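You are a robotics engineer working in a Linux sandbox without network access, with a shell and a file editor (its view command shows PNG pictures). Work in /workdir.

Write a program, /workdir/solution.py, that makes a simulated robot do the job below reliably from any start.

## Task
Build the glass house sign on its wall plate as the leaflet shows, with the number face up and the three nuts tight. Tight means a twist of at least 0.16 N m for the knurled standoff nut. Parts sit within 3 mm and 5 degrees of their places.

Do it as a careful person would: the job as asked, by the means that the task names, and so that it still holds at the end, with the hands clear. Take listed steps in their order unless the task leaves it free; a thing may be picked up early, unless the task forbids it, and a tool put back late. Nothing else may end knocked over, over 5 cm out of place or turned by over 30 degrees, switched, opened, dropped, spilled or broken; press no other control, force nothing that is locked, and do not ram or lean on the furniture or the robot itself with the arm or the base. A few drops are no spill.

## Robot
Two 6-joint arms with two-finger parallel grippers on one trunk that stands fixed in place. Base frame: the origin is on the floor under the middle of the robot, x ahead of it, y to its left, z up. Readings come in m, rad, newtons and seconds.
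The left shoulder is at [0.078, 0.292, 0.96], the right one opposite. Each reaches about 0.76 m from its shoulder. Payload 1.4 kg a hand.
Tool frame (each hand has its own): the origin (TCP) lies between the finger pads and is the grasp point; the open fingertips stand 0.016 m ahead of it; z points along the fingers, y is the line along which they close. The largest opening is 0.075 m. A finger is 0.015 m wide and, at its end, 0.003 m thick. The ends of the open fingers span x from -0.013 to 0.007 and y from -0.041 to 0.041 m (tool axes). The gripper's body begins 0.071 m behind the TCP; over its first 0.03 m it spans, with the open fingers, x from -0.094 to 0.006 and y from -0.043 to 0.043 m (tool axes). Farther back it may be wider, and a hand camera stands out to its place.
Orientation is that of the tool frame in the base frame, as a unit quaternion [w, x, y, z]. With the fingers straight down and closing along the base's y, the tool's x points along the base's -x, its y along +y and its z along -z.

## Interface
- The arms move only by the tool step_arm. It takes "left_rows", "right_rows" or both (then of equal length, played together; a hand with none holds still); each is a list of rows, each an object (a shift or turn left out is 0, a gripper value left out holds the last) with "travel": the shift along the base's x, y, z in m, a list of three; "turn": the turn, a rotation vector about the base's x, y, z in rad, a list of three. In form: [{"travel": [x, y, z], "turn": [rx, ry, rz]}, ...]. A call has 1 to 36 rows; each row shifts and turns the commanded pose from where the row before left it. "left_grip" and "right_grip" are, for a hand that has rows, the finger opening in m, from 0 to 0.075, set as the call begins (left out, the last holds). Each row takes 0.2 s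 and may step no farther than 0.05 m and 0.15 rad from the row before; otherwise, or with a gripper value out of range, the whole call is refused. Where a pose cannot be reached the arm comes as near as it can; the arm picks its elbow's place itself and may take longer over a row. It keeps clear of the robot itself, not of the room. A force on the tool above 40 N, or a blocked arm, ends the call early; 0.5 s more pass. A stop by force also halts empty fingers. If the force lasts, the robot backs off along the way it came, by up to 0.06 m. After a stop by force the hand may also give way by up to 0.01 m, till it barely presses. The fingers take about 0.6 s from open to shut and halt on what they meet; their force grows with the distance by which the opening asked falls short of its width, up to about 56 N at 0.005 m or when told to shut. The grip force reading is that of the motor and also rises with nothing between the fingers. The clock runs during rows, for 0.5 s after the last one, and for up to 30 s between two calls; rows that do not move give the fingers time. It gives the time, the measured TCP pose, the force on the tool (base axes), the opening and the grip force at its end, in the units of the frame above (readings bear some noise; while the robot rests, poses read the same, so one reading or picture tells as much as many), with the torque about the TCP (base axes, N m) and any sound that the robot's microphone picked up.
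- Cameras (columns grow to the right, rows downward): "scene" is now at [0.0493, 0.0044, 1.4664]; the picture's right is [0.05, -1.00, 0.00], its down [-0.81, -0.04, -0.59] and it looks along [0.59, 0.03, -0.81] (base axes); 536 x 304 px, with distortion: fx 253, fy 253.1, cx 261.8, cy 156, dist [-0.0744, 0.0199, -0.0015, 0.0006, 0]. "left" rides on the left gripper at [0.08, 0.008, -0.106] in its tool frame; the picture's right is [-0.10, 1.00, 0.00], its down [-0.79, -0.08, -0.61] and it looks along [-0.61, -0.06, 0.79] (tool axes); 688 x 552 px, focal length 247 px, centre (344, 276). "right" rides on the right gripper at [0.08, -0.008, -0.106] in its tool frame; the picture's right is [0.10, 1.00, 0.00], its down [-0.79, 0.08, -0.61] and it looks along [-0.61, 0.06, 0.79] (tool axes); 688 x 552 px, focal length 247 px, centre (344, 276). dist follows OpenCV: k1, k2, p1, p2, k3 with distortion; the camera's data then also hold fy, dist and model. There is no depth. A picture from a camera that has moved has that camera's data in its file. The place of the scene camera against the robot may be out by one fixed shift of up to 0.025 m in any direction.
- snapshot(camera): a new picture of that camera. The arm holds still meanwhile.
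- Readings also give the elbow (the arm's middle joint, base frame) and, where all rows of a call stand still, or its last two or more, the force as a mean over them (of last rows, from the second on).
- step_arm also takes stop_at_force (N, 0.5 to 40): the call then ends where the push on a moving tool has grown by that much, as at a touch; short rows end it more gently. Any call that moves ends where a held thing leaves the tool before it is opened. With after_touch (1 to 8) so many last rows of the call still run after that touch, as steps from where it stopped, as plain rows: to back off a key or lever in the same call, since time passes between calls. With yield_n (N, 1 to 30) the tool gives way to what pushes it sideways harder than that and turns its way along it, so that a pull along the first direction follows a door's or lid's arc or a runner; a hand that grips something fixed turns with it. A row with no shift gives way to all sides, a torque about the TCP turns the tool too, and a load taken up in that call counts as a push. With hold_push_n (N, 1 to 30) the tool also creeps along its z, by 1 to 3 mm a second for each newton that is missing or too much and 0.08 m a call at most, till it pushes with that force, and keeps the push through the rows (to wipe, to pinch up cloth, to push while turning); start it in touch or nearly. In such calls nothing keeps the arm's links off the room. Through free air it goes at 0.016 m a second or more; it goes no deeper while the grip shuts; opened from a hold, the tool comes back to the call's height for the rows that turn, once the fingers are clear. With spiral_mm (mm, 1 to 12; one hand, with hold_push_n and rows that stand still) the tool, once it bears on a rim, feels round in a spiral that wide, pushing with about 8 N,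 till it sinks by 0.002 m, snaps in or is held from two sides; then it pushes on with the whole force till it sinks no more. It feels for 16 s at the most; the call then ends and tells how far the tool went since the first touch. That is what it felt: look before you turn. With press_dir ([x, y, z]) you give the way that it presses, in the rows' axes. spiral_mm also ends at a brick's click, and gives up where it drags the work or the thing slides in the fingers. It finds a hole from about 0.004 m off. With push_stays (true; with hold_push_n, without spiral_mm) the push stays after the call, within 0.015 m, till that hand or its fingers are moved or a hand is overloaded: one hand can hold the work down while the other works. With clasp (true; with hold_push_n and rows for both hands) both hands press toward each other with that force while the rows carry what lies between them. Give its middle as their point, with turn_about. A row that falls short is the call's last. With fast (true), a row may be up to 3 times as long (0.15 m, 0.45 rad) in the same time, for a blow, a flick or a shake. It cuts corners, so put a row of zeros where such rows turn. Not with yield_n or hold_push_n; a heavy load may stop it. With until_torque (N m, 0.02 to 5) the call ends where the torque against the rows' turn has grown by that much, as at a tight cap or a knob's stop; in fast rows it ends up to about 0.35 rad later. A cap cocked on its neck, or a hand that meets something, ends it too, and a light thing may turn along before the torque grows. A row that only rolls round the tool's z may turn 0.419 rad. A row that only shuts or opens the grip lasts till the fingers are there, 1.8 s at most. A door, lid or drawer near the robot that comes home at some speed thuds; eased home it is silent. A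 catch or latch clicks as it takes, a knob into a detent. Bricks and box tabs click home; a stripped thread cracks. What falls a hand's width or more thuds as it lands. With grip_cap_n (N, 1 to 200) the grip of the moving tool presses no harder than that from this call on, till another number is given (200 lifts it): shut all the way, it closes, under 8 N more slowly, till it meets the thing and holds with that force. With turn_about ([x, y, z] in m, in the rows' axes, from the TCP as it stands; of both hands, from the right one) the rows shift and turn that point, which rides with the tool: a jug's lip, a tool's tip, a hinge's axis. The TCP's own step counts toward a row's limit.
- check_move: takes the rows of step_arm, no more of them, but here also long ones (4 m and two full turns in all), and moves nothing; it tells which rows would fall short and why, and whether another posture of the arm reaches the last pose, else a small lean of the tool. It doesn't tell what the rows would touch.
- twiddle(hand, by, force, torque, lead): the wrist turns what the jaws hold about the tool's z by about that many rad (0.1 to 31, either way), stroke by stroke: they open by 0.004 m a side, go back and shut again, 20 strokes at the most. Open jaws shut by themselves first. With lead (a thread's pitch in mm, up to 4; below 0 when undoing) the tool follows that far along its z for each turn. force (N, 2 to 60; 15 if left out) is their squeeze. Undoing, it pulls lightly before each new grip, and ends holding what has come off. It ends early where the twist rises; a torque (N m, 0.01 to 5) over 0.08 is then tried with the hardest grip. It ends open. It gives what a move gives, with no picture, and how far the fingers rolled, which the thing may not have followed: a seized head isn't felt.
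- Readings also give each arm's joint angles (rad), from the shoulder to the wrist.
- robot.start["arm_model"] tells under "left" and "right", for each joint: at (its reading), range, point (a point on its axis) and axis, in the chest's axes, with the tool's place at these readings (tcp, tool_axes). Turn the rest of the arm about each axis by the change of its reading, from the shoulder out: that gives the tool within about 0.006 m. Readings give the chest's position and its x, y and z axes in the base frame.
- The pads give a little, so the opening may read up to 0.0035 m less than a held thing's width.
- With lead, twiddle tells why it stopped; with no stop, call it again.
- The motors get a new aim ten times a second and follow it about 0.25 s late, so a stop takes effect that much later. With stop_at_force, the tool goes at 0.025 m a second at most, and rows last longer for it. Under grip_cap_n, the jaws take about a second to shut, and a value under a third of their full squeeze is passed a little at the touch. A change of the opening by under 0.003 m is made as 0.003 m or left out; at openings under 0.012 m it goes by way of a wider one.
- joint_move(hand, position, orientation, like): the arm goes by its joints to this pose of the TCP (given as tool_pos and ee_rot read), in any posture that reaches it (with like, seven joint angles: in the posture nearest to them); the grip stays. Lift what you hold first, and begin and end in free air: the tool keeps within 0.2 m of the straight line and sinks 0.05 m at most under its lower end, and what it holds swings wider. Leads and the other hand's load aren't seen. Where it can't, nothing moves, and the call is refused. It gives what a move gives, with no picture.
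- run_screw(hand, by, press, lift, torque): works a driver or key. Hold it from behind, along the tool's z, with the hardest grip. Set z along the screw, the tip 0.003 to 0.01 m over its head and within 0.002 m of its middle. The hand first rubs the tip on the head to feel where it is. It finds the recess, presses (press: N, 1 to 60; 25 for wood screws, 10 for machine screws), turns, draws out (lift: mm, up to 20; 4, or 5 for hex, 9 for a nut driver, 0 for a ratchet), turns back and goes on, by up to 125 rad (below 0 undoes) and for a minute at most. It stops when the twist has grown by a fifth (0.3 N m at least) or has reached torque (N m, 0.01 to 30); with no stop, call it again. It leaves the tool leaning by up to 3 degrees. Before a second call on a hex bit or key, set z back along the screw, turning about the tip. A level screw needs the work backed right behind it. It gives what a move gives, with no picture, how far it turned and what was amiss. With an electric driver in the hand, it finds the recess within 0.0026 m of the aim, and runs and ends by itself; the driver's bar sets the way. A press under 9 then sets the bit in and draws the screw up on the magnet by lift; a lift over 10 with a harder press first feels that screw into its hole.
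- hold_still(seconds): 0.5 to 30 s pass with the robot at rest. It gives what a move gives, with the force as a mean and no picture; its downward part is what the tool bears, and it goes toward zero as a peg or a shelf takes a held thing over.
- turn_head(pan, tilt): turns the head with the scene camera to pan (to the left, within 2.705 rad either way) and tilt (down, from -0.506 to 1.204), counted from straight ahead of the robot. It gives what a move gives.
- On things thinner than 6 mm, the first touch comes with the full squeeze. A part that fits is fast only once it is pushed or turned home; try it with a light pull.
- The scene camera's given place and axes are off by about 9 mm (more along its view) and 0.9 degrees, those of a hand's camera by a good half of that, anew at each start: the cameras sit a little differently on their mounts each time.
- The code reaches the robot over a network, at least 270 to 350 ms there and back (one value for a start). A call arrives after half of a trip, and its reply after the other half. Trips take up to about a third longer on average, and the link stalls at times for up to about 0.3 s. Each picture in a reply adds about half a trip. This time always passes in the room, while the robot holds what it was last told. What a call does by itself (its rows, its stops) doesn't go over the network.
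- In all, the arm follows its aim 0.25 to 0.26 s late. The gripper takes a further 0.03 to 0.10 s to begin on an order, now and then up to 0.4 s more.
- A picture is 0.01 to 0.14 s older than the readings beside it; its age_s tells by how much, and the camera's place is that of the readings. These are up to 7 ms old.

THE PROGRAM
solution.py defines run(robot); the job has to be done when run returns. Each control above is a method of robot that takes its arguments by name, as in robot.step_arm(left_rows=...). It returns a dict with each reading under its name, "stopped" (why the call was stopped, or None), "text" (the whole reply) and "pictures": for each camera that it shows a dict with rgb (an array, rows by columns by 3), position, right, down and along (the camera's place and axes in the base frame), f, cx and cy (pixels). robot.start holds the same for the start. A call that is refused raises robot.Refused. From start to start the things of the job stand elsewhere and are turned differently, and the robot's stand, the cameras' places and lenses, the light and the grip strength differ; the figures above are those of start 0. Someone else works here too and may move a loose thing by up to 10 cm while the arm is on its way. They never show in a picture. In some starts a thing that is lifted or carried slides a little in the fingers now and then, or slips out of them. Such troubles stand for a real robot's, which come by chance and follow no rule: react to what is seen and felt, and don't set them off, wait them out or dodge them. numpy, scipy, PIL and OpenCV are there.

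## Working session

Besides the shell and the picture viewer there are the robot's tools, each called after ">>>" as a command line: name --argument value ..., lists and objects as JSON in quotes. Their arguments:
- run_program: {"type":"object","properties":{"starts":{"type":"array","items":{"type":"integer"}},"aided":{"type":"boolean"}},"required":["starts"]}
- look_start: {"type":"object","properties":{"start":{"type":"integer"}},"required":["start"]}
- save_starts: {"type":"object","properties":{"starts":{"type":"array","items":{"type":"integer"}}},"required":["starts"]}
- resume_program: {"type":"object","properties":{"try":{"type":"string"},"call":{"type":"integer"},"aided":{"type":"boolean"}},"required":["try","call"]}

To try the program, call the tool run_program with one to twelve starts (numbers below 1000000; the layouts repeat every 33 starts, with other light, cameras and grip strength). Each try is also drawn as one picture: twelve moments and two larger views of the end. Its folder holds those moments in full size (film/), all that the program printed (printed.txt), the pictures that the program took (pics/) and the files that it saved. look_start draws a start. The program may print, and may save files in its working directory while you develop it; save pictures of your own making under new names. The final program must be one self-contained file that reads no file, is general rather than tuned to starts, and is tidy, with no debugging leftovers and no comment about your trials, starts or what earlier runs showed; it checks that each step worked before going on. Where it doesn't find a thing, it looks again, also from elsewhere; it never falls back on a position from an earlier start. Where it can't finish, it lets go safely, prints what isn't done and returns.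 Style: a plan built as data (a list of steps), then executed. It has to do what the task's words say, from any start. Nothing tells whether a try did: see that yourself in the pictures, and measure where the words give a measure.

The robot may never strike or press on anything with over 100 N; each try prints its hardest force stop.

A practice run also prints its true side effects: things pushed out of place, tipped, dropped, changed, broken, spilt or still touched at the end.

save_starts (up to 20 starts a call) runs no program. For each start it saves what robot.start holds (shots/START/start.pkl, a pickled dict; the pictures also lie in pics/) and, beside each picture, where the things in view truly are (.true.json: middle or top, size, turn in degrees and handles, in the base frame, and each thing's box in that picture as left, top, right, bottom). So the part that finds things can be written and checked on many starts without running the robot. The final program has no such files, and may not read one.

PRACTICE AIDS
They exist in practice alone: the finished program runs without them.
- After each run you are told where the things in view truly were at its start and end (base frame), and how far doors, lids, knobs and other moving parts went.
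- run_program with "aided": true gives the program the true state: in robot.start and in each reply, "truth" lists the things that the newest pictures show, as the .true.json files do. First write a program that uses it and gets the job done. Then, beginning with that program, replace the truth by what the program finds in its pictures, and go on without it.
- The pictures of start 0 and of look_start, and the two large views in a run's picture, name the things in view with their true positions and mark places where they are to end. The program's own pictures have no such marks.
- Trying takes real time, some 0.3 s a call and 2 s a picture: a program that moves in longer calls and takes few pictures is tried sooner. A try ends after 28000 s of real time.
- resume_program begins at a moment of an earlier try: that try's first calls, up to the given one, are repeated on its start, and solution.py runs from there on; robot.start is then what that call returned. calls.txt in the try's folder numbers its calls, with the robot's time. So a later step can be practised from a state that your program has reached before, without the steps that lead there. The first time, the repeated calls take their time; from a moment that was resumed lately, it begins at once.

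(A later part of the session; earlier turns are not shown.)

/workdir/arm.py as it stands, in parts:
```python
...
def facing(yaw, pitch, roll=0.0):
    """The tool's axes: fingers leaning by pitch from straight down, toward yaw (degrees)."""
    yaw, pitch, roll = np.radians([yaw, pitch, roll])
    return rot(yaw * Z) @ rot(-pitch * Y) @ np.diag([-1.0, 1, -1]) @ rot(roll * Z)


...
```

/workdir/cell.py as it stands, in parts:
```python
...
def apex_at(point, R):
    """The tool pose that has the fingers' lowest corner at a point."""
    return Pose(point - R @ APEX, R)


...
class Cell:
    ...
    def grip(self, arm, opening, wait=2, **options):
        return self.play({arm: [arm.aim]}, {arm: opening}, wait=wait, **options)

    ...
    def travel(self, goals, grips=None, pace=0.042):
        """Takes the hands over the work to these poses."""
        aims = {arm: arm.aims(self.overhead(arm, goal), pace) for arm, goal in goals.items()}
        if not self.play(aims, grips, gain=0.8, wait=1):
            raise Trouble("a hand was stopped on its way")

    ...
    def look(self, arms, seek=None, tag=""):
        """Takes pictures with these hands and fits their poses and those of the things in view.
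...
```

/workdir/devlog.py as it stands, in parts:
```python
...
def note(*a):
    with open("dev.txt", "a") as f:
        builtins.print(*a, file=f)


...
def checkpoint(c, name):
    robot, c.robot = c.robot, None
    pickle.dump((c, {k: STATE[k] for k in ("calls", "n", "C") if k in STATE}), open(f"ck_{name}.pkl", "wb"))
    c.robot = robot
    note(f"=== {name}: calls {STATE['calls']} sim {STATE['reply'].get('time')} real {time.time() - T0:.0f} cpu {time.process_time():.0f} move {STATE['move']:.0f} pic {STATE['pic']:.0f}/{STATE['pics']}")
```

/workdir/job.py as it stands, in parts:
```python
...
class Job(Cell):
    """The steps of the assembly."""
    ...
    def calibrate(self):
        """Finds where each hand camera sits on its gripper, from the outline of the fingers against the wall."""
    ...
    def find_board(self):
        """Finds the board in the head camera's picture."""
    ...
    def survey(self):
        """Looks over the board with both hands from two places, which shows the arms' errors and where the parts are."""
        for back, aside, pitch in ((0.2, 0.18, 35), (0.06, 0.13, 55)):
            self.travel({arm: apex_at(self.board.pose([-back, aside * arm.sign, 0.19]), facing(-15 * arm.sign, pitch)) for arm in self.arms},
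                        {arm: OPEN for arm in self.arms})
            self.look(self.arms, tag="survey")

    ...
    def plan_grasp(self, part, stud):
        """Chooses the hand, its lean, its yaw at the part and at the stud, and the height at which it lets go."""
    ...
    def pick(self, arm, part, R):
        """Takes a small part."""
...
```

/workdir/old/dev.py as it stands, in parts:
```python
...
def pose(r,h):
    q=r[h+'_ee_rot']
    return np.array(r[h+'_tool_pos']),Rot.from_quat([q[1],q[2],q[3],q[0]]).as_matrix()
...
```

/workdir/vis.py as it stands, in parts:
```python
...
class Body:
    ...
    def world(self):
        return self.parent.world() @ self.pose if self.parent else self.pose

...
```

```bash
cd /workdir; ls runs | tail -1; cat runs/018*/dev.txt | cut -c1-190 | head -130
```

```text
018_start1
strokes right 45 71.43679633242898 -8.56320366757102
  settle right [-3.3 -1.9 -6.3] [-0.9 0.0 -1.1]
look#140 nut | right [0.6 0.2 -0.9 ; 0.1 0.0 -0.1] 0.69
look#141 nut | right [-0.0 -0.2 0.3 ; -0.1 -0.0 -0.0] 0.60
  settle right [-0.5 0.1 -4.4] [0.2 0.4 1.9] [-0.3 -0.0 0.6]
opening 0.0266
spin 0 (0.009, 0.005, 0.007) nut -7 z 128 est 120.7 miss [0.3 0.3 -4.0] t 625.8 true [13  0 87] y-90 t0
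spin 1 (0.009, 0.008, 0.007) nut -19 z 128 est 120.7 miss [0.4 -0.2 -4.8] t 629.5 true [13  0 87] y-90 t0
spin 2 (0.011, 0.008, 0.012) nut -26 z 128 est 120.7 miss [-0.7 -0.9 -3.9] t 632.4 true [13  0 87] y-90 t0
spin 3 (0.009, 0.011, 0.01) nut -29 z 128 est 120.7 miss [-0.4 -1.4 -4.6] t 635.5 true [13  0 87] y-90 t0
look#142 nut | right [-1.0 1.3 1.0 ; 0.1 -0.1 0.1] 0.53
spin 4 (0.009, 0.005, 0.007) nut -5 z 128 est 120.7 miss [-1.5 0.6 -4.9] t 639.7 true [13  0 87] y-90 t0
spin 5 (0.009, 0.008, 0.007) nut -12 z 128 est 120.7 miss [-1.9 -0.3 -4.4] t 643.4 true [13  0 87] y-90 t0
look#143 nut | right [2.1 -1.2 -0.5 ; -0.2 0.1 -0.4] 0.66
  settle right [-1.3 0.1 2.2]
stroke 0 miss [1.4 -0.1 -2.2] [-0.7 -1.1 -2.9] hand -80 nut -80 lag 0.1 z 128 est 120.5 T -0.07 [ 0.08 -0.08  0.16] F [-7.9 -8.5 -2.1] grip 0.0224 11.2 t 652.1
  settle right [0.6 0.7 2.0]
stroke 1 miss [-0.7 -0.7 -2.0] [-2.5 -0.7 -3.2] hand -80 nut -80 lag 0.4 z 128 est 120.5 T -0.06 [0.1  0.02 0.15] F [ -9.3 -10.5  -3.1] grip 0.0224 11.4 t 660.5
  settle right [0.2 -1.1 -0.7]
stroke 2 miss [-0.3 1.1 0.7] [-1.5 -0.6 -3.7] hand -81 nut -81 lag -0.1 z 127 est 120.5 T 0.06 [ 0.08 -0.05  0.13] F [-8.4 -8.9 -0.2] grip 0.022 6.6 t 670.0
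  settle right [0.5 0.3 1.2]
stroke 3 miss [-0.6 -0.3 -1.2] [-0.9 -1.1 -3.2] hand -80 nut -76 lag 0.2 z 127 est 120.5 T -0.07 [ 0.16 -0.01  0.1 ] F [-8.4 -8.8 -1.3] grip 0.0217 6.0 t 679.1
look#144 nut | right [-0.2 0.1 0.4 ; 0.1 -0.1 -0.1] 0.62
  settle right [-0.9 -0.7 -2.4]
stroke 4 miss [1.0 0.8 2.4] [1.3 -0.8 1.1] hand -79 nut -72 lag 0.2 z 127 est 119.7 T -0.12 [-0.02 -0.05  0.08] F [-3.5 -6.  -1.1] grip 0.0217 5.3 t 689.1
  settle right [0.2 0.3 0.0]
stroke 5 miss [-0.2 -0.3 -0.0] [-0.6 -0.8 -0.9] hand -80 nut -72 lag 0.2 z 127 est 119.7 T -0.1 [ 0.06 -0.01  0.11] F [-9.5 -9.7 -2.1] grip 0.0217 5.3 t 698.5
  settle right [0.6 0.4 -0.6]
stroke 6 miss [-0.6 -0.4 0.6] [-0.6 -0.6 -0.2] hand -80 nut -73 lag 0.4 z 127 est 119.7 T -0.05 [0.02 0.03 0.09] F [5.8 2.1 0.5] grip 0.0217 6.1 t 707.0
  settle right [-0.1 0.2 0.8]
stroke 7 miss [0.1 -0.1 -0.8] [-1.1 -0.7 -3.0] hand -80 nut -78 lag 0.1 z 126 est 119.7 T -0.08 [0.05 0.01 0.08] F [-2.  -3.9 -0.9] grip 0.022 8.7 t 715.6
look#145 nut | right [0.5 0.3 -0.2 ; 0.0 0.0 0.3] 0.63
  settle right [-0.7 -0.7 -0.9]
stroke 8 miss [0.6 0.7 0.9] [-0.2 -0.8 -0.3] hand -80 nut -79 lag 0.5 z 126 est 118.9 T -0.12 [0.05 0.02 0.07] F [1.6 0.4 0.2] grip 0.0224 7.8 t 725.6
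  settle right [-1.2 -0.1 -1.3]
stroke 9 miss [1.2 0.1 1.3] [-1.3 -0.6 -0.6] hand -80 nut -80 lag 0.2 z 126 est 118.9 T -0.12 [ 0.06 -0.1   0.08] F [-7.6 -8.  -0.1] grip 0.0224 11.0 t 734.3
  settle right [0.5 0.6 1.3]
stroke 10 miss [-0.4 -0.6 -1.3] [-2.0 -0.6 -3.0] hand -80 nut -81 lag 0.3 z 126 est 118.9 T -0.06 [ 0.09 -0.07  0.13] F [-9.  -8.3 -2.1] grip 0.022 6.9 t 743.9
  settle right [0.9 -0.5 0.7]
stroke 11 miss [-0.8 0.5 -0.7] [-1.4 -0.5 -0.4] hand -80 nut -77 lag 0.4 z 125 est 118.9 T -0.07 [ 0.05 -0.04  0.04] F [-6.8 -7.1 -1.9] grip 0.0217 6.8 t 753.3
look#146 nut | right [-0.5 -0.4 0.0 ; 0.1 0.1 -0.1] 0.66
  settle right [-0.2 -0.2 -1.5]
stroke 12 miss [0.1 0.2 1.5] [0.9 -0.7 0.6] hand -81 nut -72 lag 0.1 z 125 est 118.0 T -0.08 [0.01 0.1  0.14] F [ 6.6  3.5 -0.1] grip 0.0217 5.7 t 764.2
  settle right [0.4 0.1 -0.4]
stroke 13 miss [-0.3 -0.1 0.4] [-1.5 -0.6 -1.2] hand -80 nut -77 lag 0.4 z 125 est 118.0 T -0.07 [ 0.03 -0.01  0.11] F [-2.8 -3.6 -1.7] grip 0.022 8.9 t 772.8
  settle right [-0.4 0.2 0.6]
stroke 14 miss [0.3 -0.3 -0.6] [-1.1 -1.1 -1.9] hand -80 nut -76 lag 0.4 z 125 est 118.0 T -0.05 [ 0.04 -0.07  0.02] F [-9.9 -9.3 -2.2] grip 0.0224 6.7 t 782.0
  settle right [-0.0 0.2 -0.4]
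stroke 15 miss [0.0 -0.2 0.4] [0.2 -1.9 -0.9] hand -80 nut -79 lag 0.3 z 125 est 118.0 T -0.09 [ 0.09 -0.12  0.01] F [-9.9 -9.9 -1.3] grip 0.0228 6.6 t 791.0
look#147 nut | right [0.2 0.0 0.0 ; 0.0 -0.0 -0.1] 0.68
  settle right [-0.6 0.2 -0.5]
stroke 16 miss [0.7 -0.2 0.5] [-1.3 -0.8 -1.6] hand -80 nut -79 lag 0.5 z 124 est 117.2 T -0.02 [0.   0.01 0.07] F [ 0.5 -1.3 -0.3] grip 0.0224 10.4 t 800.7
  settle right [-0.0 -0.2 -0.8]
stroke 17 miss [0.0 0.1 0.8] [-0.8 -0.9 0.3] hand -80 nut -81 lag 0.4 z 124 est 117.2 T -0.04 [ 0.07 -0.02  0.16] F [-5.  -4.3 -1.8] grip 0.022 7.2 t 809.5
  settle right [-0.2 -0.2 -0.7]
stroke 18 miss [0.2 0.2 0.7] [-1.7 -0.8 -1.7] hand -80 nut -76 lag 0.2 z 124 est 117.2 T -0.04 [ 0.06 -0.07  0.06] F [-6.9 -7.3 -0.3] grip 0.0217 6.2 t 817.9
  settle right [-0.7 0.5 0.7]
stroke 19 miss [0.7 -0.6 -0.7] [-1.0 -0.5 -3.2] hand -79 nut -71 lag 0.6 z 124 est 117.2 T -0.09 [0.02 0.   0.13] F [-4.4 -6.  -0.8] grip 0.0217 6.4 t 826.9
look#148 nut | right [0.1 0.4 0.1 ; -0.0 0.0 0.1] 0.68
  settle right [-0.5 0.4 -1.7]
stroke 20 miss [0.4 -0.3 1.7] [-0.2 -0.8 0.3] hand -80 nut -72 lag 0.6 z 124 est 116.3 T -0.12 [0.07 0.01 0.1 ] F [-3.3 -3.4  0.8] grip 0.0217 4.1 t 838.1
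  settle right [-0.3 1.3 0.5]
stroke 21 miss [0.3 -1.3 -0.5] [-1.2 -0.8 -1.1] hand -80 nut -72 lag 0.3 z 123 est 116.3 T -0.11 [ 0.06 -0.03  0.09] F [-7.  -8.1 -1.5] grip 0.0217 5.3 t 847.0
  settle right [1.2 -0.6 -0.2]
stroke 22 miss [-1.2 0.6 0.2] [-1.1 -0.6 -2.5] hand -80 nut -71 lag 0.4 z 123 est 116.3 T -0.07 [0.12 0.01 0.15] F [ -9.9 -10.5  -0.7] grip 0.0217 4.1 t 857.9
  settle right [-0.1 -0.6 0.3]
stroke 23 miss [0.1 0.6 -0.3] [-1.6 -0.7 -3.0] hand -80 nut -73 lag 0.5 z 123 est 116.3 T -0.07 [0.04 0.02 0.08] F [-2.9 -5.1 -0.7] grip 0.0217 6.0 t 868.2
look#149 nut | right [-0.2 -0.1 0.2 ; -0.0 -0.0 0.0] 0.67
  settle right [0.2 0.3 -0.7]
stroke 24 miss [-0.3 -0.2 0.7] [-0.4 -0.8 -1.5] hand -81 nut -72 lag 0.2 z 123 est 115.6 T -0.11 [ 0.15 -0.05  0.16] F [ -9.4 -10.8  -0.6] grip 0.0217 5.7 t 879.7
  settle right [-0.7 -0.3 0.3]
stroke 25 miss [0.7 0.3 -0.3] [-1.0 -0.5 -1.7] hand -80 nut -72 lag 0.2 z 123 est 115.6 T -0.09 [0.1  0.   0.13] F [-9.5 -9.2 -2.4] grip 0.0217 5.9 t 888.8
  settle right [-1.1 0.3 -0.7]
   !! 900.7 ['stopped in row 15 (right hand): the torque grew by the amount asked; the commanded pose is now the measured one']
stroke 26 miss [1.2 -0.3 0.7] [0.2 -1.7 -0.3] hand -79 nut -67 lag 0.0 z 122 est 115.6 T -0.06 [-0.05 -0.01 -0.04] F [4.  4.5 0.8] grip 0.022 7.7 t 900.7
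=== seated0: calls 528 sim 902.4 real 1612 cpu 10 move 1587 pic 15/10
look#150 nut | right [0.4 -0.6 -1.0 ; -0.0 -0.0 -0.1] 0.60
  settle right [0.2 -0.8 1.0]
cap 8 grip 0.0224 8.4 T -0.14 [-0.05  0.02  0.  ]
  step 4 hand -4.5 nut 0.0 lag 0.6 T [-0.01  0.16  0.11] F [6.8 2.2 1.3] true [13  0 87] y-90 t0
  step 8 hand -8.3 nut 0.0 lag 0.7 T [0.09 0.   0.1 ] F [-2.8 -1.5 -0.4] true [13  0 87] y-90 t0
  step 12 hand -12.5 nut 0.0 lag 0.5 T [ 0.16 -0.08  0.09] F [-5.6 -3.2  0.1] true [13  0 87] y-90 t0
  step 16 hand -16.3 nut 0.0 lag 0.7 T [-0.02  0.    0.07] F [ 4.8  2.4 -0.6] true [13  0 87] y-90 t0
  step 20 hand -20.4 nut 0.0 lag 0.7 T [-0.04  0.09  0.06] F [ 0.8  0.7 -1.1] true [13  0 87] y-90 t0
  step 24 hand -24.3 nut 0.0 lag 0.6 T [ 0.   -0.07  0.16] F [-0.4 -2.  -1.1] true [13  0 87] y-90 t0
  step 28 hand -28.0 nut 0.0 lag 1.0 T [ 0.03 -0.11  0.12] F [-1.4 -1.3 -1.1] true [13  0 87] y-90 t0
  step 32 hand -32.1 nut -2.0 lag 0.9 T [-0.04 -0.09  0.12] F [-2.  -1.9  0.3] true [13  0 87] y-90 t0
  step 36 hand -36.4 nut -3.0 lag 0.9 T [-0.03  0.01  0.13] F [5.1 2.  0. ] true [13  0 87] y-90 t0
  step 40 hand -40.2 nut -4.0 lag 0.9 T [ 0.05 -0.08  0.24] F [-5.6 -5.6 -1. ] true [13  0 87] y-90 t0
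look#151 nut | right [0.9 -1.2 0.8 ; 0.1 -0.0 -0.2] 0.61
  settle right [-0.3 0.3 -0.2]
cap 15 grip 0.022 14.0 T -0.04 [-0.06  0.08 -0.02]
  step 4 hand -4.4 nut -2.0 lag 0.4 T [-0.06  0.09  0.17] F [6.9 1.8 1.2] true [13  0 87] y-90 t0
  step 8 hand -8.1 nut -3.0 lag 0.8 T [-0.02  0.14  0.08] F [10.9  4.9  1.2] true [13  0 87] y-90 t0
  step 12 hand -12.3 nut -3.0 lag 0.7 T [-0.1   0.1   0.18] F [6.3 1.9 1.3] true [13  0 87] y-90 t0
  step 16 hand -15.8 nut -3.0 lag 0.9 T [-0.02  0.05  0.13] F [1.1 0.8 1.2] true [13  0 87] y-90 t0
  step 20 hand -19.7 nut -3.0 lag 0.9 T [-0.1   0.07  0.12] F [ 0.9 -0.2  2. ] true [13  0 87] y-90 t0
  step 24 hand -24.0 nut -3.0 lag 0.6 T [ 0.09 -0.14  0.1 ] F [-6.1 -4.5  0.3] true [13  0 87] y-90 t0
  step 28 hand -27.9 nut -3.0 lag 0.4 T [-0.05  0.04  0.09] F [5.3 2.8 0.8] true [13  0 87] y-90 t0
  step 32 hand -31.9 nut -3.0 lag 0.5 T [ 0.07 -0.08  0.22] F [-8.7 -7.4 -0.1] true [13  0 87] y-91 t0
  step 36 hand -35.9 nut -5.0 lag 0.8 T [ 0.05 -0.09  0.12] F [-1.9 -2.4 -0.4] true [13  0 87] y-91 t0
  step 40 hand -39.5 nut -6.0 lag 1.1 T [-0.02 -0.03  0.13] F [-1.4 -1.  -0.2] true [13  0 87] y-91 t0
look#152 nut | right [0.0 1.2 -0.4 ; 0.1 0.0 0.4] 0.61
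  settle right [0.5 -0.7 -0.8]
cap 30 grip 0.0213 28.0 T -0.06 [-0.01 -0.06  0.  ]
  step 4 hand -4.5 nut -4.0 lag 0.6 T [-0.03  0.1   0.26] F [6.5 2.9 0.7] true [12  0 87] y-91 t0
  step 8 hand -8.0 nut -7.0 lag 1.2 T [-0.06  0.2   0.15] F [10.2  5.2  0.6] true [12  0 87] y-91 t0
  step 12 hand -11.5 nut -10.0 lag 1.7 T [-0.09 -0.08  0.24] F [ 1.1 -1.6  1.5] true [12  0 87] y-91 t0
  step 16 hand -15.6 nut -14.0 lag 1.6 T [-0.02  0.01  0.27] F [2.6 1.2 2. ] true [12  0 87] y-91 t0
  step 20 hand -19.3 nut -16.0 lag 2.1 T [-0.01 -0.09  0.32] F [-2.9 -2.   0.2] true [12  0 87] y-91 t0
  step 24 hand -23.4 nut -16.0 lag 1.8 T [0.07 0.07 0.27] F [-0.8 -2.3  1.3] true [12  0 87] y-91 t0
  step 28 hand -27.3 nut -16.0 lag 1.8 T [ 0.1  -0.07  0.34] F [-8.9 -7.1  0.1] true [12  0 87] y-91 t0
  step 32 hand -32.3 nut -16.0 lag 1.3 T [-0.01  0.07  0.22] F [-2.5 -2.3  0.4] true [12  0 87] y-91 t0
  step 36 hand -36.6 nut -16.0 lag 1.0 T [-0.05  0.02  0.18] F [ 0.2 -1.5  0.4] true [12  0 87] y-91 t0
  step 40 hand -40.7 nut -16.0 lag 0.7 T [ 0.03 -0.03  0.21] F [-8.9 -8.2  0.6] true [12  0 87] y-91 t0
look#153 nut | right [-0.6 -0.5 -0.5 ; -0.0 0.1 0.2] 0.65
  settle right [-1.0 -0.1 0.5]
cap 200 grip 0.0217 59.0 T -0.12 [ 0.   -0.06 -0.04]
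  step 4 hand -3.9 nut 0.0 lag 1.0 T [-0.04  0.2   0.28] F [11.3  4.   0. ] true [12  0 87] y-91 t0
  step 8 hand -7.7 nut 0.0 lag 1.0 T [-0.04  0.13  0.14] F [10.   4.7  1.1] true [12  0 87] y-91 t0
  step 12 hand -11.6 nut 0.0 lag 1.1 T [-0.04 -0.13  0.15] F [1.4 0.4 0.2] true [12  0 87] y-91 t0
  step 16 hand -15.0 nut -1.0 lag 1.8 T [-0.07 -0.01  0.27] F [5. 2. 1.] true [13  0 87] y-92 t0
  step 20 hand -18.5 nut -4.0 lag 2.3 T [-0.16  0.12  0.27] F [4.1 2.7 2.7] true [13  0 87] y-92 t0
  step 24 hand -22.3 nut -7.0 lag 2.6 T [0.05 0.05 0.43] F [4.4 1.3 0.4] true [13  0 87] y-92 t0
  step 28 hand -26.3 nut -10.0 lag 2.6 T [0.05 0.07 0.48] F [ 3.6  0.4 -0.6] true [13  0 87] y-92 t0
  step 32 hand -30.4 nut -13.0 lag 2.8 T [ 0.12 -0.03  0.5 ] F [-0.4 -3.  -0.1] true [13  0 87] y-92 t0
  step 36 hand -34.0 nut -16.0 lag 3.1 T [0.01 0.01 0.54] F [ 0.1 -2.5 -0.6] true [13  0 87] y-92 t0
  step 40 hand -37.7 nut -18.0 lag 3.2 T [-0.13  0.13  0.54] F [ 7.5  2.5 -0.4] true [12  0 87] y-92 t0
look#154 nut done | right [0.6 -1.2 -0.2 ; 0.1 0.0 0.1] 0.63
```

```bash
cd /workdir && export OMP_NUM_THREADS=1 && cat > solution.py <<'EOF'
import os
os.environ["OMP_NUM_THREADS"] = "1"
import sys, traceback, pickle
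sys.path.insert(0, "/workdir")
from job import *

OUT = [(-0.17, 0.15, 0.17, 0, 15), (-0.02, 0.13, 0.17, -15, 25), (0.0, 0.3, 0.17, -55, 30), (-0.28, 0.3, 0.2, 15, 15)]


def run(robot):
    c = Job(Spy(robot))
    rng = np.random.default_rng(int(os.getcwd().split("start")[-1]))
    try:
        c.find_board(); c.calibrate(); c.survey()
        for batch in (["long", "short", "bush", "nut"], ["nut", "bush", "short", "long"]):
            for kind in batch:
                try:
                    part = min((p for p in c.parts if p.name == kind), key=lambda p: abs(p.pose.p[1]))
                    stud = rng.integers(3)
                    arm, pitch, take, put, release = c.plan_grasp(part, stud)
                    c.pick(arm, part, facing(take, pitch))
                    f = rng.uniform(0.0, 0.9)
                    p = arm.tool.pose(APEX) * (1 - f) + f * c.stud(stud, 0.15)
                    p[2] = c.board.pose.p[2] + (0.155 if f > 0.2 else rng.uniform(0.04, 0.15))
                    c.travel({arm: apex_at(p, facing(take, pitch))})
                    note("drop", kind, fmt(c.board.pose.inv()(part.world().p)))
                    c.grip(arm, 0.06, wait=4)
                except Trouble as t:
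                    note("trouble", kind, t)
                c.parts.remove(part)
            for x, y, z, yaw, pitch in OUT:
                try:
                    c.travel({a: apex_at(c.board.pose([x, y * a.sign, z]), facing(yaw * a.sign, pitch)) for a in c.arms}, {a: OPEN for a in c.arms})
                    c.look(c.arms, tag="outlook")
                    for t in STATE["truth"]:
                        q = t["centre"] - STATE["C"]
                        if any(k in t["name"] for k in ("barrel", "bush", "nut")) and (abs(q[0] + 0.13) > 0.002 or t["tilt"] > 3) and x == -0.17:
                            note("   lies", t["name"], fmt(q), t["tilt"], t["yaw"])
                except Trouble as t:
                    note("trouble", t)
            checkpoint(c, "b" + batch[0])
    except Exception:
        note(traceback.format_exc())
EOF
python -c "import solution"; rm -f dev.txt
```

```text
(no output)
```

>>> run_program --starts '[2,4,26]' --aided true

```text
start 2: the program ran to its end; ended at 179 s after 106 calls; force stops 0; side effects: none; picture: runs/019_start2/film.png
truly, at the start (base frame, m): green drilled disc middle [0.57, 0.235, 0.822], turned -90.0 degrees; clear number disc middle [0.57, -0.235, 0.822], turned -90.0 degrees; long standoff barrel middle [0.42, 0.206, 0.774], turned 0.0 degrees; short standoff barrel middle [0.42, 0.05, 0.768], turned 0.0 degrees; white nylon bush middle [0.42, -0.05, 0.772], turned 0.0 degrees; long standoff barrel middle [0.42, 0.258, 0.774], turned 0.0 degrees; short standoff barrel middle [0.42, 0.102, 0.768], turned 0.0 degrees; white nylon bush middle [0.42, -0.102, 0.772], turned 0.0 degrees; long standoff barrel middle [0.42, 0.31, 0.774], turned 0.0 degrees; short standoff barrel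 middle [0.42, 0.154, 0.768], turned 0.0 degrees; white nylon bush middle [0.42, -0.154, 0.772], turned 0.0 degrees; knurled standoff nut middle [0.42, -0.206, 0.767], turned 0.0 degrees; knurled standoff nut middle [0.42, -0.258, 0.767], turned 0.0 degrees; knurled standoff nut middle [0.42, -0.31, 0.767], turned 0.0 degrees; steel wall plate middle [0.562, 0.0, 0.847], turned -90.0 degrees; sign work board middle [0.53, 0.0, 0.78], turned -90.0 degrees
truly, at the end (base frame, m): green drilled disc middle [0.57, 0.235, 0.822], turned -90.0 degrees; clear number disc middle [0.57, -0.235, 0.822], turned -90.0 degrees; long standoff barrel middle [0.446, 0.138, 0.774], turned 0.0 degrees; short standoff barrel middle [0.551, 0.015, 0.824], turned 0.0 degrees; white nylon bush middle [0.477, -0.001, 0.764], turned -1.0 degrees; long standoff barrel middle [0.464, 0.145, 0.769], turned 34.0 degrees; short standoff barrel middle [0.444, 0.085, 0.768], turned 2.0 degrees; white nylon bush middle [0.591, -0.059, 0.764], turned 107.0 degrees; long standoff barrel middle [0.42, 0.31, 0.774], turned 0.0 degrees; short standoff barrel middle [0.42, 0.154, 0.768], turned 0.0 degrees; white nylon bush middle [0.42, -0.154, 0.772], turned 0.0 degrees; knurled standoff nut middle [0.536, -0.069, 0.767], turned 0.0 degrees; knurled standoff nut middle [0.424, -0.245, 0.767], turned 1.0 degrees; knurled standoff nut middle [0.42, -0.31, 0.767], turned 0.0 degrees; steel wall plate middle [0.562, 0.0, 0.847], turned -90.0 degrees

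start 4: the program ran to its end; ended at 89 s after 49 calls; force stops 0; side effects: none; picture: runs/019_start4/film.png
truly, at the start (base frame, m): green drilled disc middle [0.67, 0.185, 0.822], turned -90.0 degrees; clear number disc middle [0.67, -0.285, 0.822], turned -90.0 degrees; long standoff barrel middle [0.52, 0.156, 0.774], turned 0.0 degrees; short standoff barrel middle [0.52, 0.0, 0.768], turned 0.0 degrees; white nylon bush middle [0.52, -0.1, 0.772], turned 0.0 degrees; long standoff barrel middle [0.52, 0.208, 0.774], turned 0.0 degrees; short standoff barrel middle [0.52, 0.052, 0.768], turned 0.0 degrees; white nylon bush middle [0.52, -0.152, 0.772], turned 0.0 degrees; long standoff barrel middle [0.52, 0.26, 0.774], turned 0.0 degrees; short standoff barrel middle [0.52, 0.104, 0.768], turned 0.0 degrees; white nylon bush middle [0.52, -0.204, 0.772], turned 0.0 degrees; knurled standoff nut middle [0.52, -0.256, 0.767], turned 0.0 degrees; knurled standoff nut middle [0.52, -0.308, 0.767], turned 0.0 degrees; knurled standoff nut middle [0.52, -0.36, 0.767], turned 0.0 degrees
truly, at the end (base frame, m): green drilled disc middle [0.67, 0.185, 0.822], turned -90.0 degrees; clear number disc middle [0.67, -0.285, 0.822], turned -90.0 degrees; long standoff barrel middle [0.567, 0.045, 0.774], turned 0.0 degrees; short standoff barrel middle [0.536, -0.146, 0.768], turned -145.0 degrees; white nylon bush middle [0.577, -0.098, 0.764], turned -1.0 degrees; long standoff barrel middle [0.52, 0.208, 0.774], turned 0.0 degrees; short standoff barrel middle [0.52, 0.052, 0.768], turned 0.0 degrees; white nylon bush middle [0.492, -0.159, 0.764], turned -155.0 degrees; long standoff barrel middle [0.52, 0.26, 0.774], turned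 0.0 degrees; short standoff barrel middle [0.52, 0.104, 0.768], turned 0.0 degrees; white nylon bush middle [0.52, -0.204, 0.772], turned 0.0 degrees; knurled standoff nut middle [0.52, -0.256, 0.767], turned 0.0 degrees; knurled standoff nut middle [0.52, -0.308, 0.767], turned 0.0 degrees; knurled standoff nut middle [0.52, -0.36, 0.767], turned 0.0 degrees; steel wall plate middle [0.663, -0.05, 0.847], turned -90.0 degrees; sign work board middle [0.63, -0.05, 0.78], turned -90.0 degrees

start 26: the program ran to its end; ended at 194 s after 108 calls; force stops 0; side effects: none; picture: runs/019_start26/film.png
truly, at the start (base frame, m): green drilled disc middle [0.52, 0.335, 0.822], turned -90.0 degrees; clear number disc middle [0.52, -0.135, 0.822], turned -90.0 degrees; long standoff barrel middle [0.37, 0.306, 0.774], turned 0.0 degrees; short standoff barrel middle [0.37, 0.15, 0.768], turned 0.0 degrees; white nylon bush middle [0.37, 0.05, 0.772], turned 0.0 degrees; long standoff barrel middle [0.37, 0.358, 0.774], turned 0.0 degrees; short standoff barrel middle [0.37, 0.202, 0.768], turned 0.0 degrees; white nylon bush middle [0.37, -0.002, 0.772], turned 0.0 degrees; long standoff barrel middle [0.37, 0.41, 0.774], turned 0.0 degrees; short standoff barrel middle [0.37, 0.254, 0.768], turned 0.0 degrees; white nylon bush middle [0.37, -0.054, 0.772], turned 0.0 degrees; knurled standoff nut middle [0.37, -0.106, 0.767], turned 0.0 degrees; knurled standoff nut middle [0.37, -0.158, 0.767], turned 0.0 degrees; knurled standoff nut middle [0.37, -0.21, 0.767], turned 0.0 degrees; steel wall plate middle [0.512, 0.1, 0.847], turned -90.0 degrees; sign work board middle [0.48, 0.1, 0.78], turned -90.0 degrees
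truly, at the end (base frame, m): green drilled disc middle [0.52, 0.335, 0.822], turned -90.0 degrees; clear number disc middle [0.52, -0.135, 0.822], turned -90.0 degrees; long standoff barrel middle [0.405, 0.227, 0.769], turned 83.0 degrees; short standoff barrel middle [0.375, 0.15, 0.768], turned 0.0 degrees; white nylon bush middle [0.425, 0.034, 0.764], turned -25.0 degrees; long standoff barrel middle [0.417, 0.257, 0.774], turned 1.0 degrees; short standoff barrel middle [0.388, 0.051, 0.769], turned -9.0 degrees; white nylon bush middle [0.425, 0.008, 0.764], turned 140.0 degrees; long standoff barrel middle [0.37, 0.41, 0.774], turned 0.0 degrees; short standoff barrel middle [0.37, 0.254, 0.768], turned 0.0 degrees; white nylon bush middle [0.37, -0.054, 0.772], turned 0.0 degrees; knurled standoff nut middle [0.429, -0.015, 0.767], turned -1.0 degrees; knurled standoff nut middle [0.42, -0.052, 0.767], turned -6.0 degrees; knurled standoff nut middle [0.37, -0.21, 0.767], turned 0.0 degrees; steel wall plate middle [0.512, 0.1, 0.847], turned -90.0 degrees
```

```bash
cd /workdir; for d in runs/019*; do echo $d; grep -E "^drop|lies|trouble|outlook|===|Error|left the" $d/dev.txt | cut -c1-150; done
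```

```text
runs/019_start2
drop long [-104.6 140.5 138.1]
drop short [1.5 16.0 147.1]
drop bush [-73.8 -1.7 155.3]
drop nut [-13.1 -70.2 145.6]
look#11 outlook | left [-0.0 -2.1 0.1 ; -0.1 -0.2 -0.1] 0.90 | right [1.3 1.2 0.7 ; -0.1 -0.2 -0.1] 0.79
   lies long standoff barrel [-104.0 138.0 14.0] 0 0.0
   lies short standoff barrel [1.0 15.0 64.0] 0 0.0
   lies white nylon bush [-73.0 -1.0 4.0] 0 -1.0
   lies knurled standoff nut [-14.0 -69.0 7.0] 0 0.0
look#12 outlook | left [-0.7 -0.3 -1.2 ; 0.0 0.1 0.2] 0.90 | right [0.5 0.8 0.2 ; -0.1 0.0 0.1] 0.84
look#13 outlook | left [-0.6 0.7 -0.6 ; -0.3 0.2 0.3] 0.79 | right [1.2 -0.4 -0.3 ; 0.2 -0.1 -0.0] 0.77
look#14 outlook | left [0.8 -1.5 0.1 ; -0.3 -0.2 -0.1] 0.82 | right [0.6 0.4 0.5 ; 0.3 -0.3 0.0] 0.80
=== blong: calls 61 sim 99.6 real 256 cpu 12 move 203 pic 41/26
drop nut [-125.7 -245.8 62.6]
drop bush [-22.6 -40.6 157.4]
drop short [-105.8 86.5 80.4]
drop long [-66.9 128.4 138.8]
look#23 outlook | left [0.2 0.5 -0.4 ; 0.1 -0.0 0.1] 0.90 | right [-0.2 0.6 0.3 ; 0.0 0.1 0.1] 0.80
   lies long standoff barrel [-104.0 138.0 14.0] 0 0.0
   lies short standoff barrel [1.0 15.0 64.0] 0 0.0
   lies white nylon bush [-73.0 -1.0 4.0] 0 -1.0
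   lies long standoff barrel [-86.0 145.0 9.0] 90 34.0
   lies short standoff barrel [-106.0 85.0 8.0] 0 2.0
   lies white nylon bush [41.0 -59.0 4.0] 0 107.0
   lies knurled standoff nut [-14.0 -69.0 7.0] 0 0.0
   lies knurled standoff nut [-126.0 -245.0 7.0] 0 1.0
look#24 outlook | left [-0.1 0.5 0.4 ; 0.0 -0.0 0.0] 0.90 | right [0.0 -0.1 -0.2 ; 0.0 0.1 -0.0] 0.82
look#25 outlook | left [-0.3 -1.4 -0.0 ; -0.1 -0.0 -0.2] 0.78 | right [0.4 0.2 -0.3 ; 0.1 0.1 0.0] 0.77
look#26 outlook | left [0.3 -0.2 0.1 ; -0.1 -0.0 0.1] 0.80 | right [-0.4 -0.4 -0.1 ; -0.0 -0.2 0.1] 0.80
=== bnut: calls 106 sim 178.2 real 501 cpu 15 move 414 pic 70/42
runs/019_start26
drop long [-110.5 154.9 139.0]
drop short [-125.1 50.1 112.0]
drop bush [-78.3 -49.7 156.6]
drop nut [-71.5 -114.6 145.4]
look#11 outlook | left [1.0 -1.2 -0.1 ; -0.2 -0.1 -0.1] 0.85 | right [0.9 1.0 0.8 ; -0.1 0.0 -0.4] 0.81
   lies long standoff barrel [-95.0 127.0 9.0] 90 83.0
   lies short standoff barrel [-125.0 50.0 8.0] 0 0.0
   lies white nylon bush [-76.0 -50.0 4.0] 0 0.0
   lies knurled standoff nut [-71.0 -115.0 7.0] 0 -1.0
look#12 outlook | left [-0.5 -0.2 -0.2 ; 0.0 0.1 0.2] 0.89 | right [0.4 0.5 0.8 ; -0.0 -0.0 0.0] 0.84
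look#13 outlook | left [0.0 1.2 -1.5 ; -0.1 0.0 0.3] 0.80 | right [1.0 -0.0 1.0 ; 0.2 -0.0 -0.3] 0.84
look#14 outlook | left [1.0 -1.2 0.3 ; -0.2 -0.3 -0.1] 0.83 | right [0.3 0.6 0.2 ; 0.3 -0.2 -0.1] 0.82
=== blong: calls 60 sim 103.5 real 262 cpu 12 move 210 pic 41/26
drop nut [-79.6 -150.7 146.4]
drop bush [-102.6 -84.0 94.3]
drop short [-39.1 -25.8 150.3]
drop long [-82.6 158.9 137.6]
look#23 outlook | left [0.1 0.1 -0.0 ; 0.0 0.0 0.1] 0.83 | right [0.0 0.2 -0.3 ; -0.2 0.0 -0.0] 0.82
   lies long standoff barrel [-95.0 127.0 9.0] 90 83.0
   lies short standoff barrel [-125.0 50.0 8.0] 0 0.0
   lies white nylon bush [-75.0 -66.0 4.0] 0 -25.0
   lies long standoff barrel [-83.0 157.0 14.0] 0 1.0
   lies short standoff barrel [-112.0 -49.0 9.0] 90 -9.0
   lies white nylon bush [-75.0 -92.0 4.0] 180 140.0
   lies knurled standoff nut [-71.0 -115.0 7.0] 0 -1.0
   lies knurled standoff nut [-80.0 -152.0 7.0] 0 -6.0
look#24 outlook | left [0.1 -0.1 0.1 ; 0.0 -0.0 -0.0] 0.89 | right [0.2 0.0 0.1 ; -0.0 -0.0 -0.1] 0.84
look#25 outlook | left [-0.1 -0.1 0.6 ; -0.0 -0.1 -0.0] 0.77 | right [0.5 0.1 0.1 ; -0.0 0.0 0.0] 0.82
look#26 outlook | left [0.0 0.4 -0.2 ; 0.0 -0.0 0.1] 0.79 | right [-0.3 -0.3 -0.2 ; -0.0 -0.1 -0.0] 0.82
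=== bnut: calls 108 sim 192.2 real 512 cpu 16 move 426 pic 71/42
runs/019_start4
drop long [-83.6 93.9 136.9]
drop short [-37.6 -33.8 148.5]
drop bush [-71.5 -48.9 157.2]
trouble nut the nut is not where it was
look#11 outlook | left [0.3 -1.6 0.9 ; -0.1 -0.1 -0.0] 0.78 | right [-0.5 1.1 1.3 ; -0.0 -0.3 0.0] 0.82
KeyError: 'C'
```

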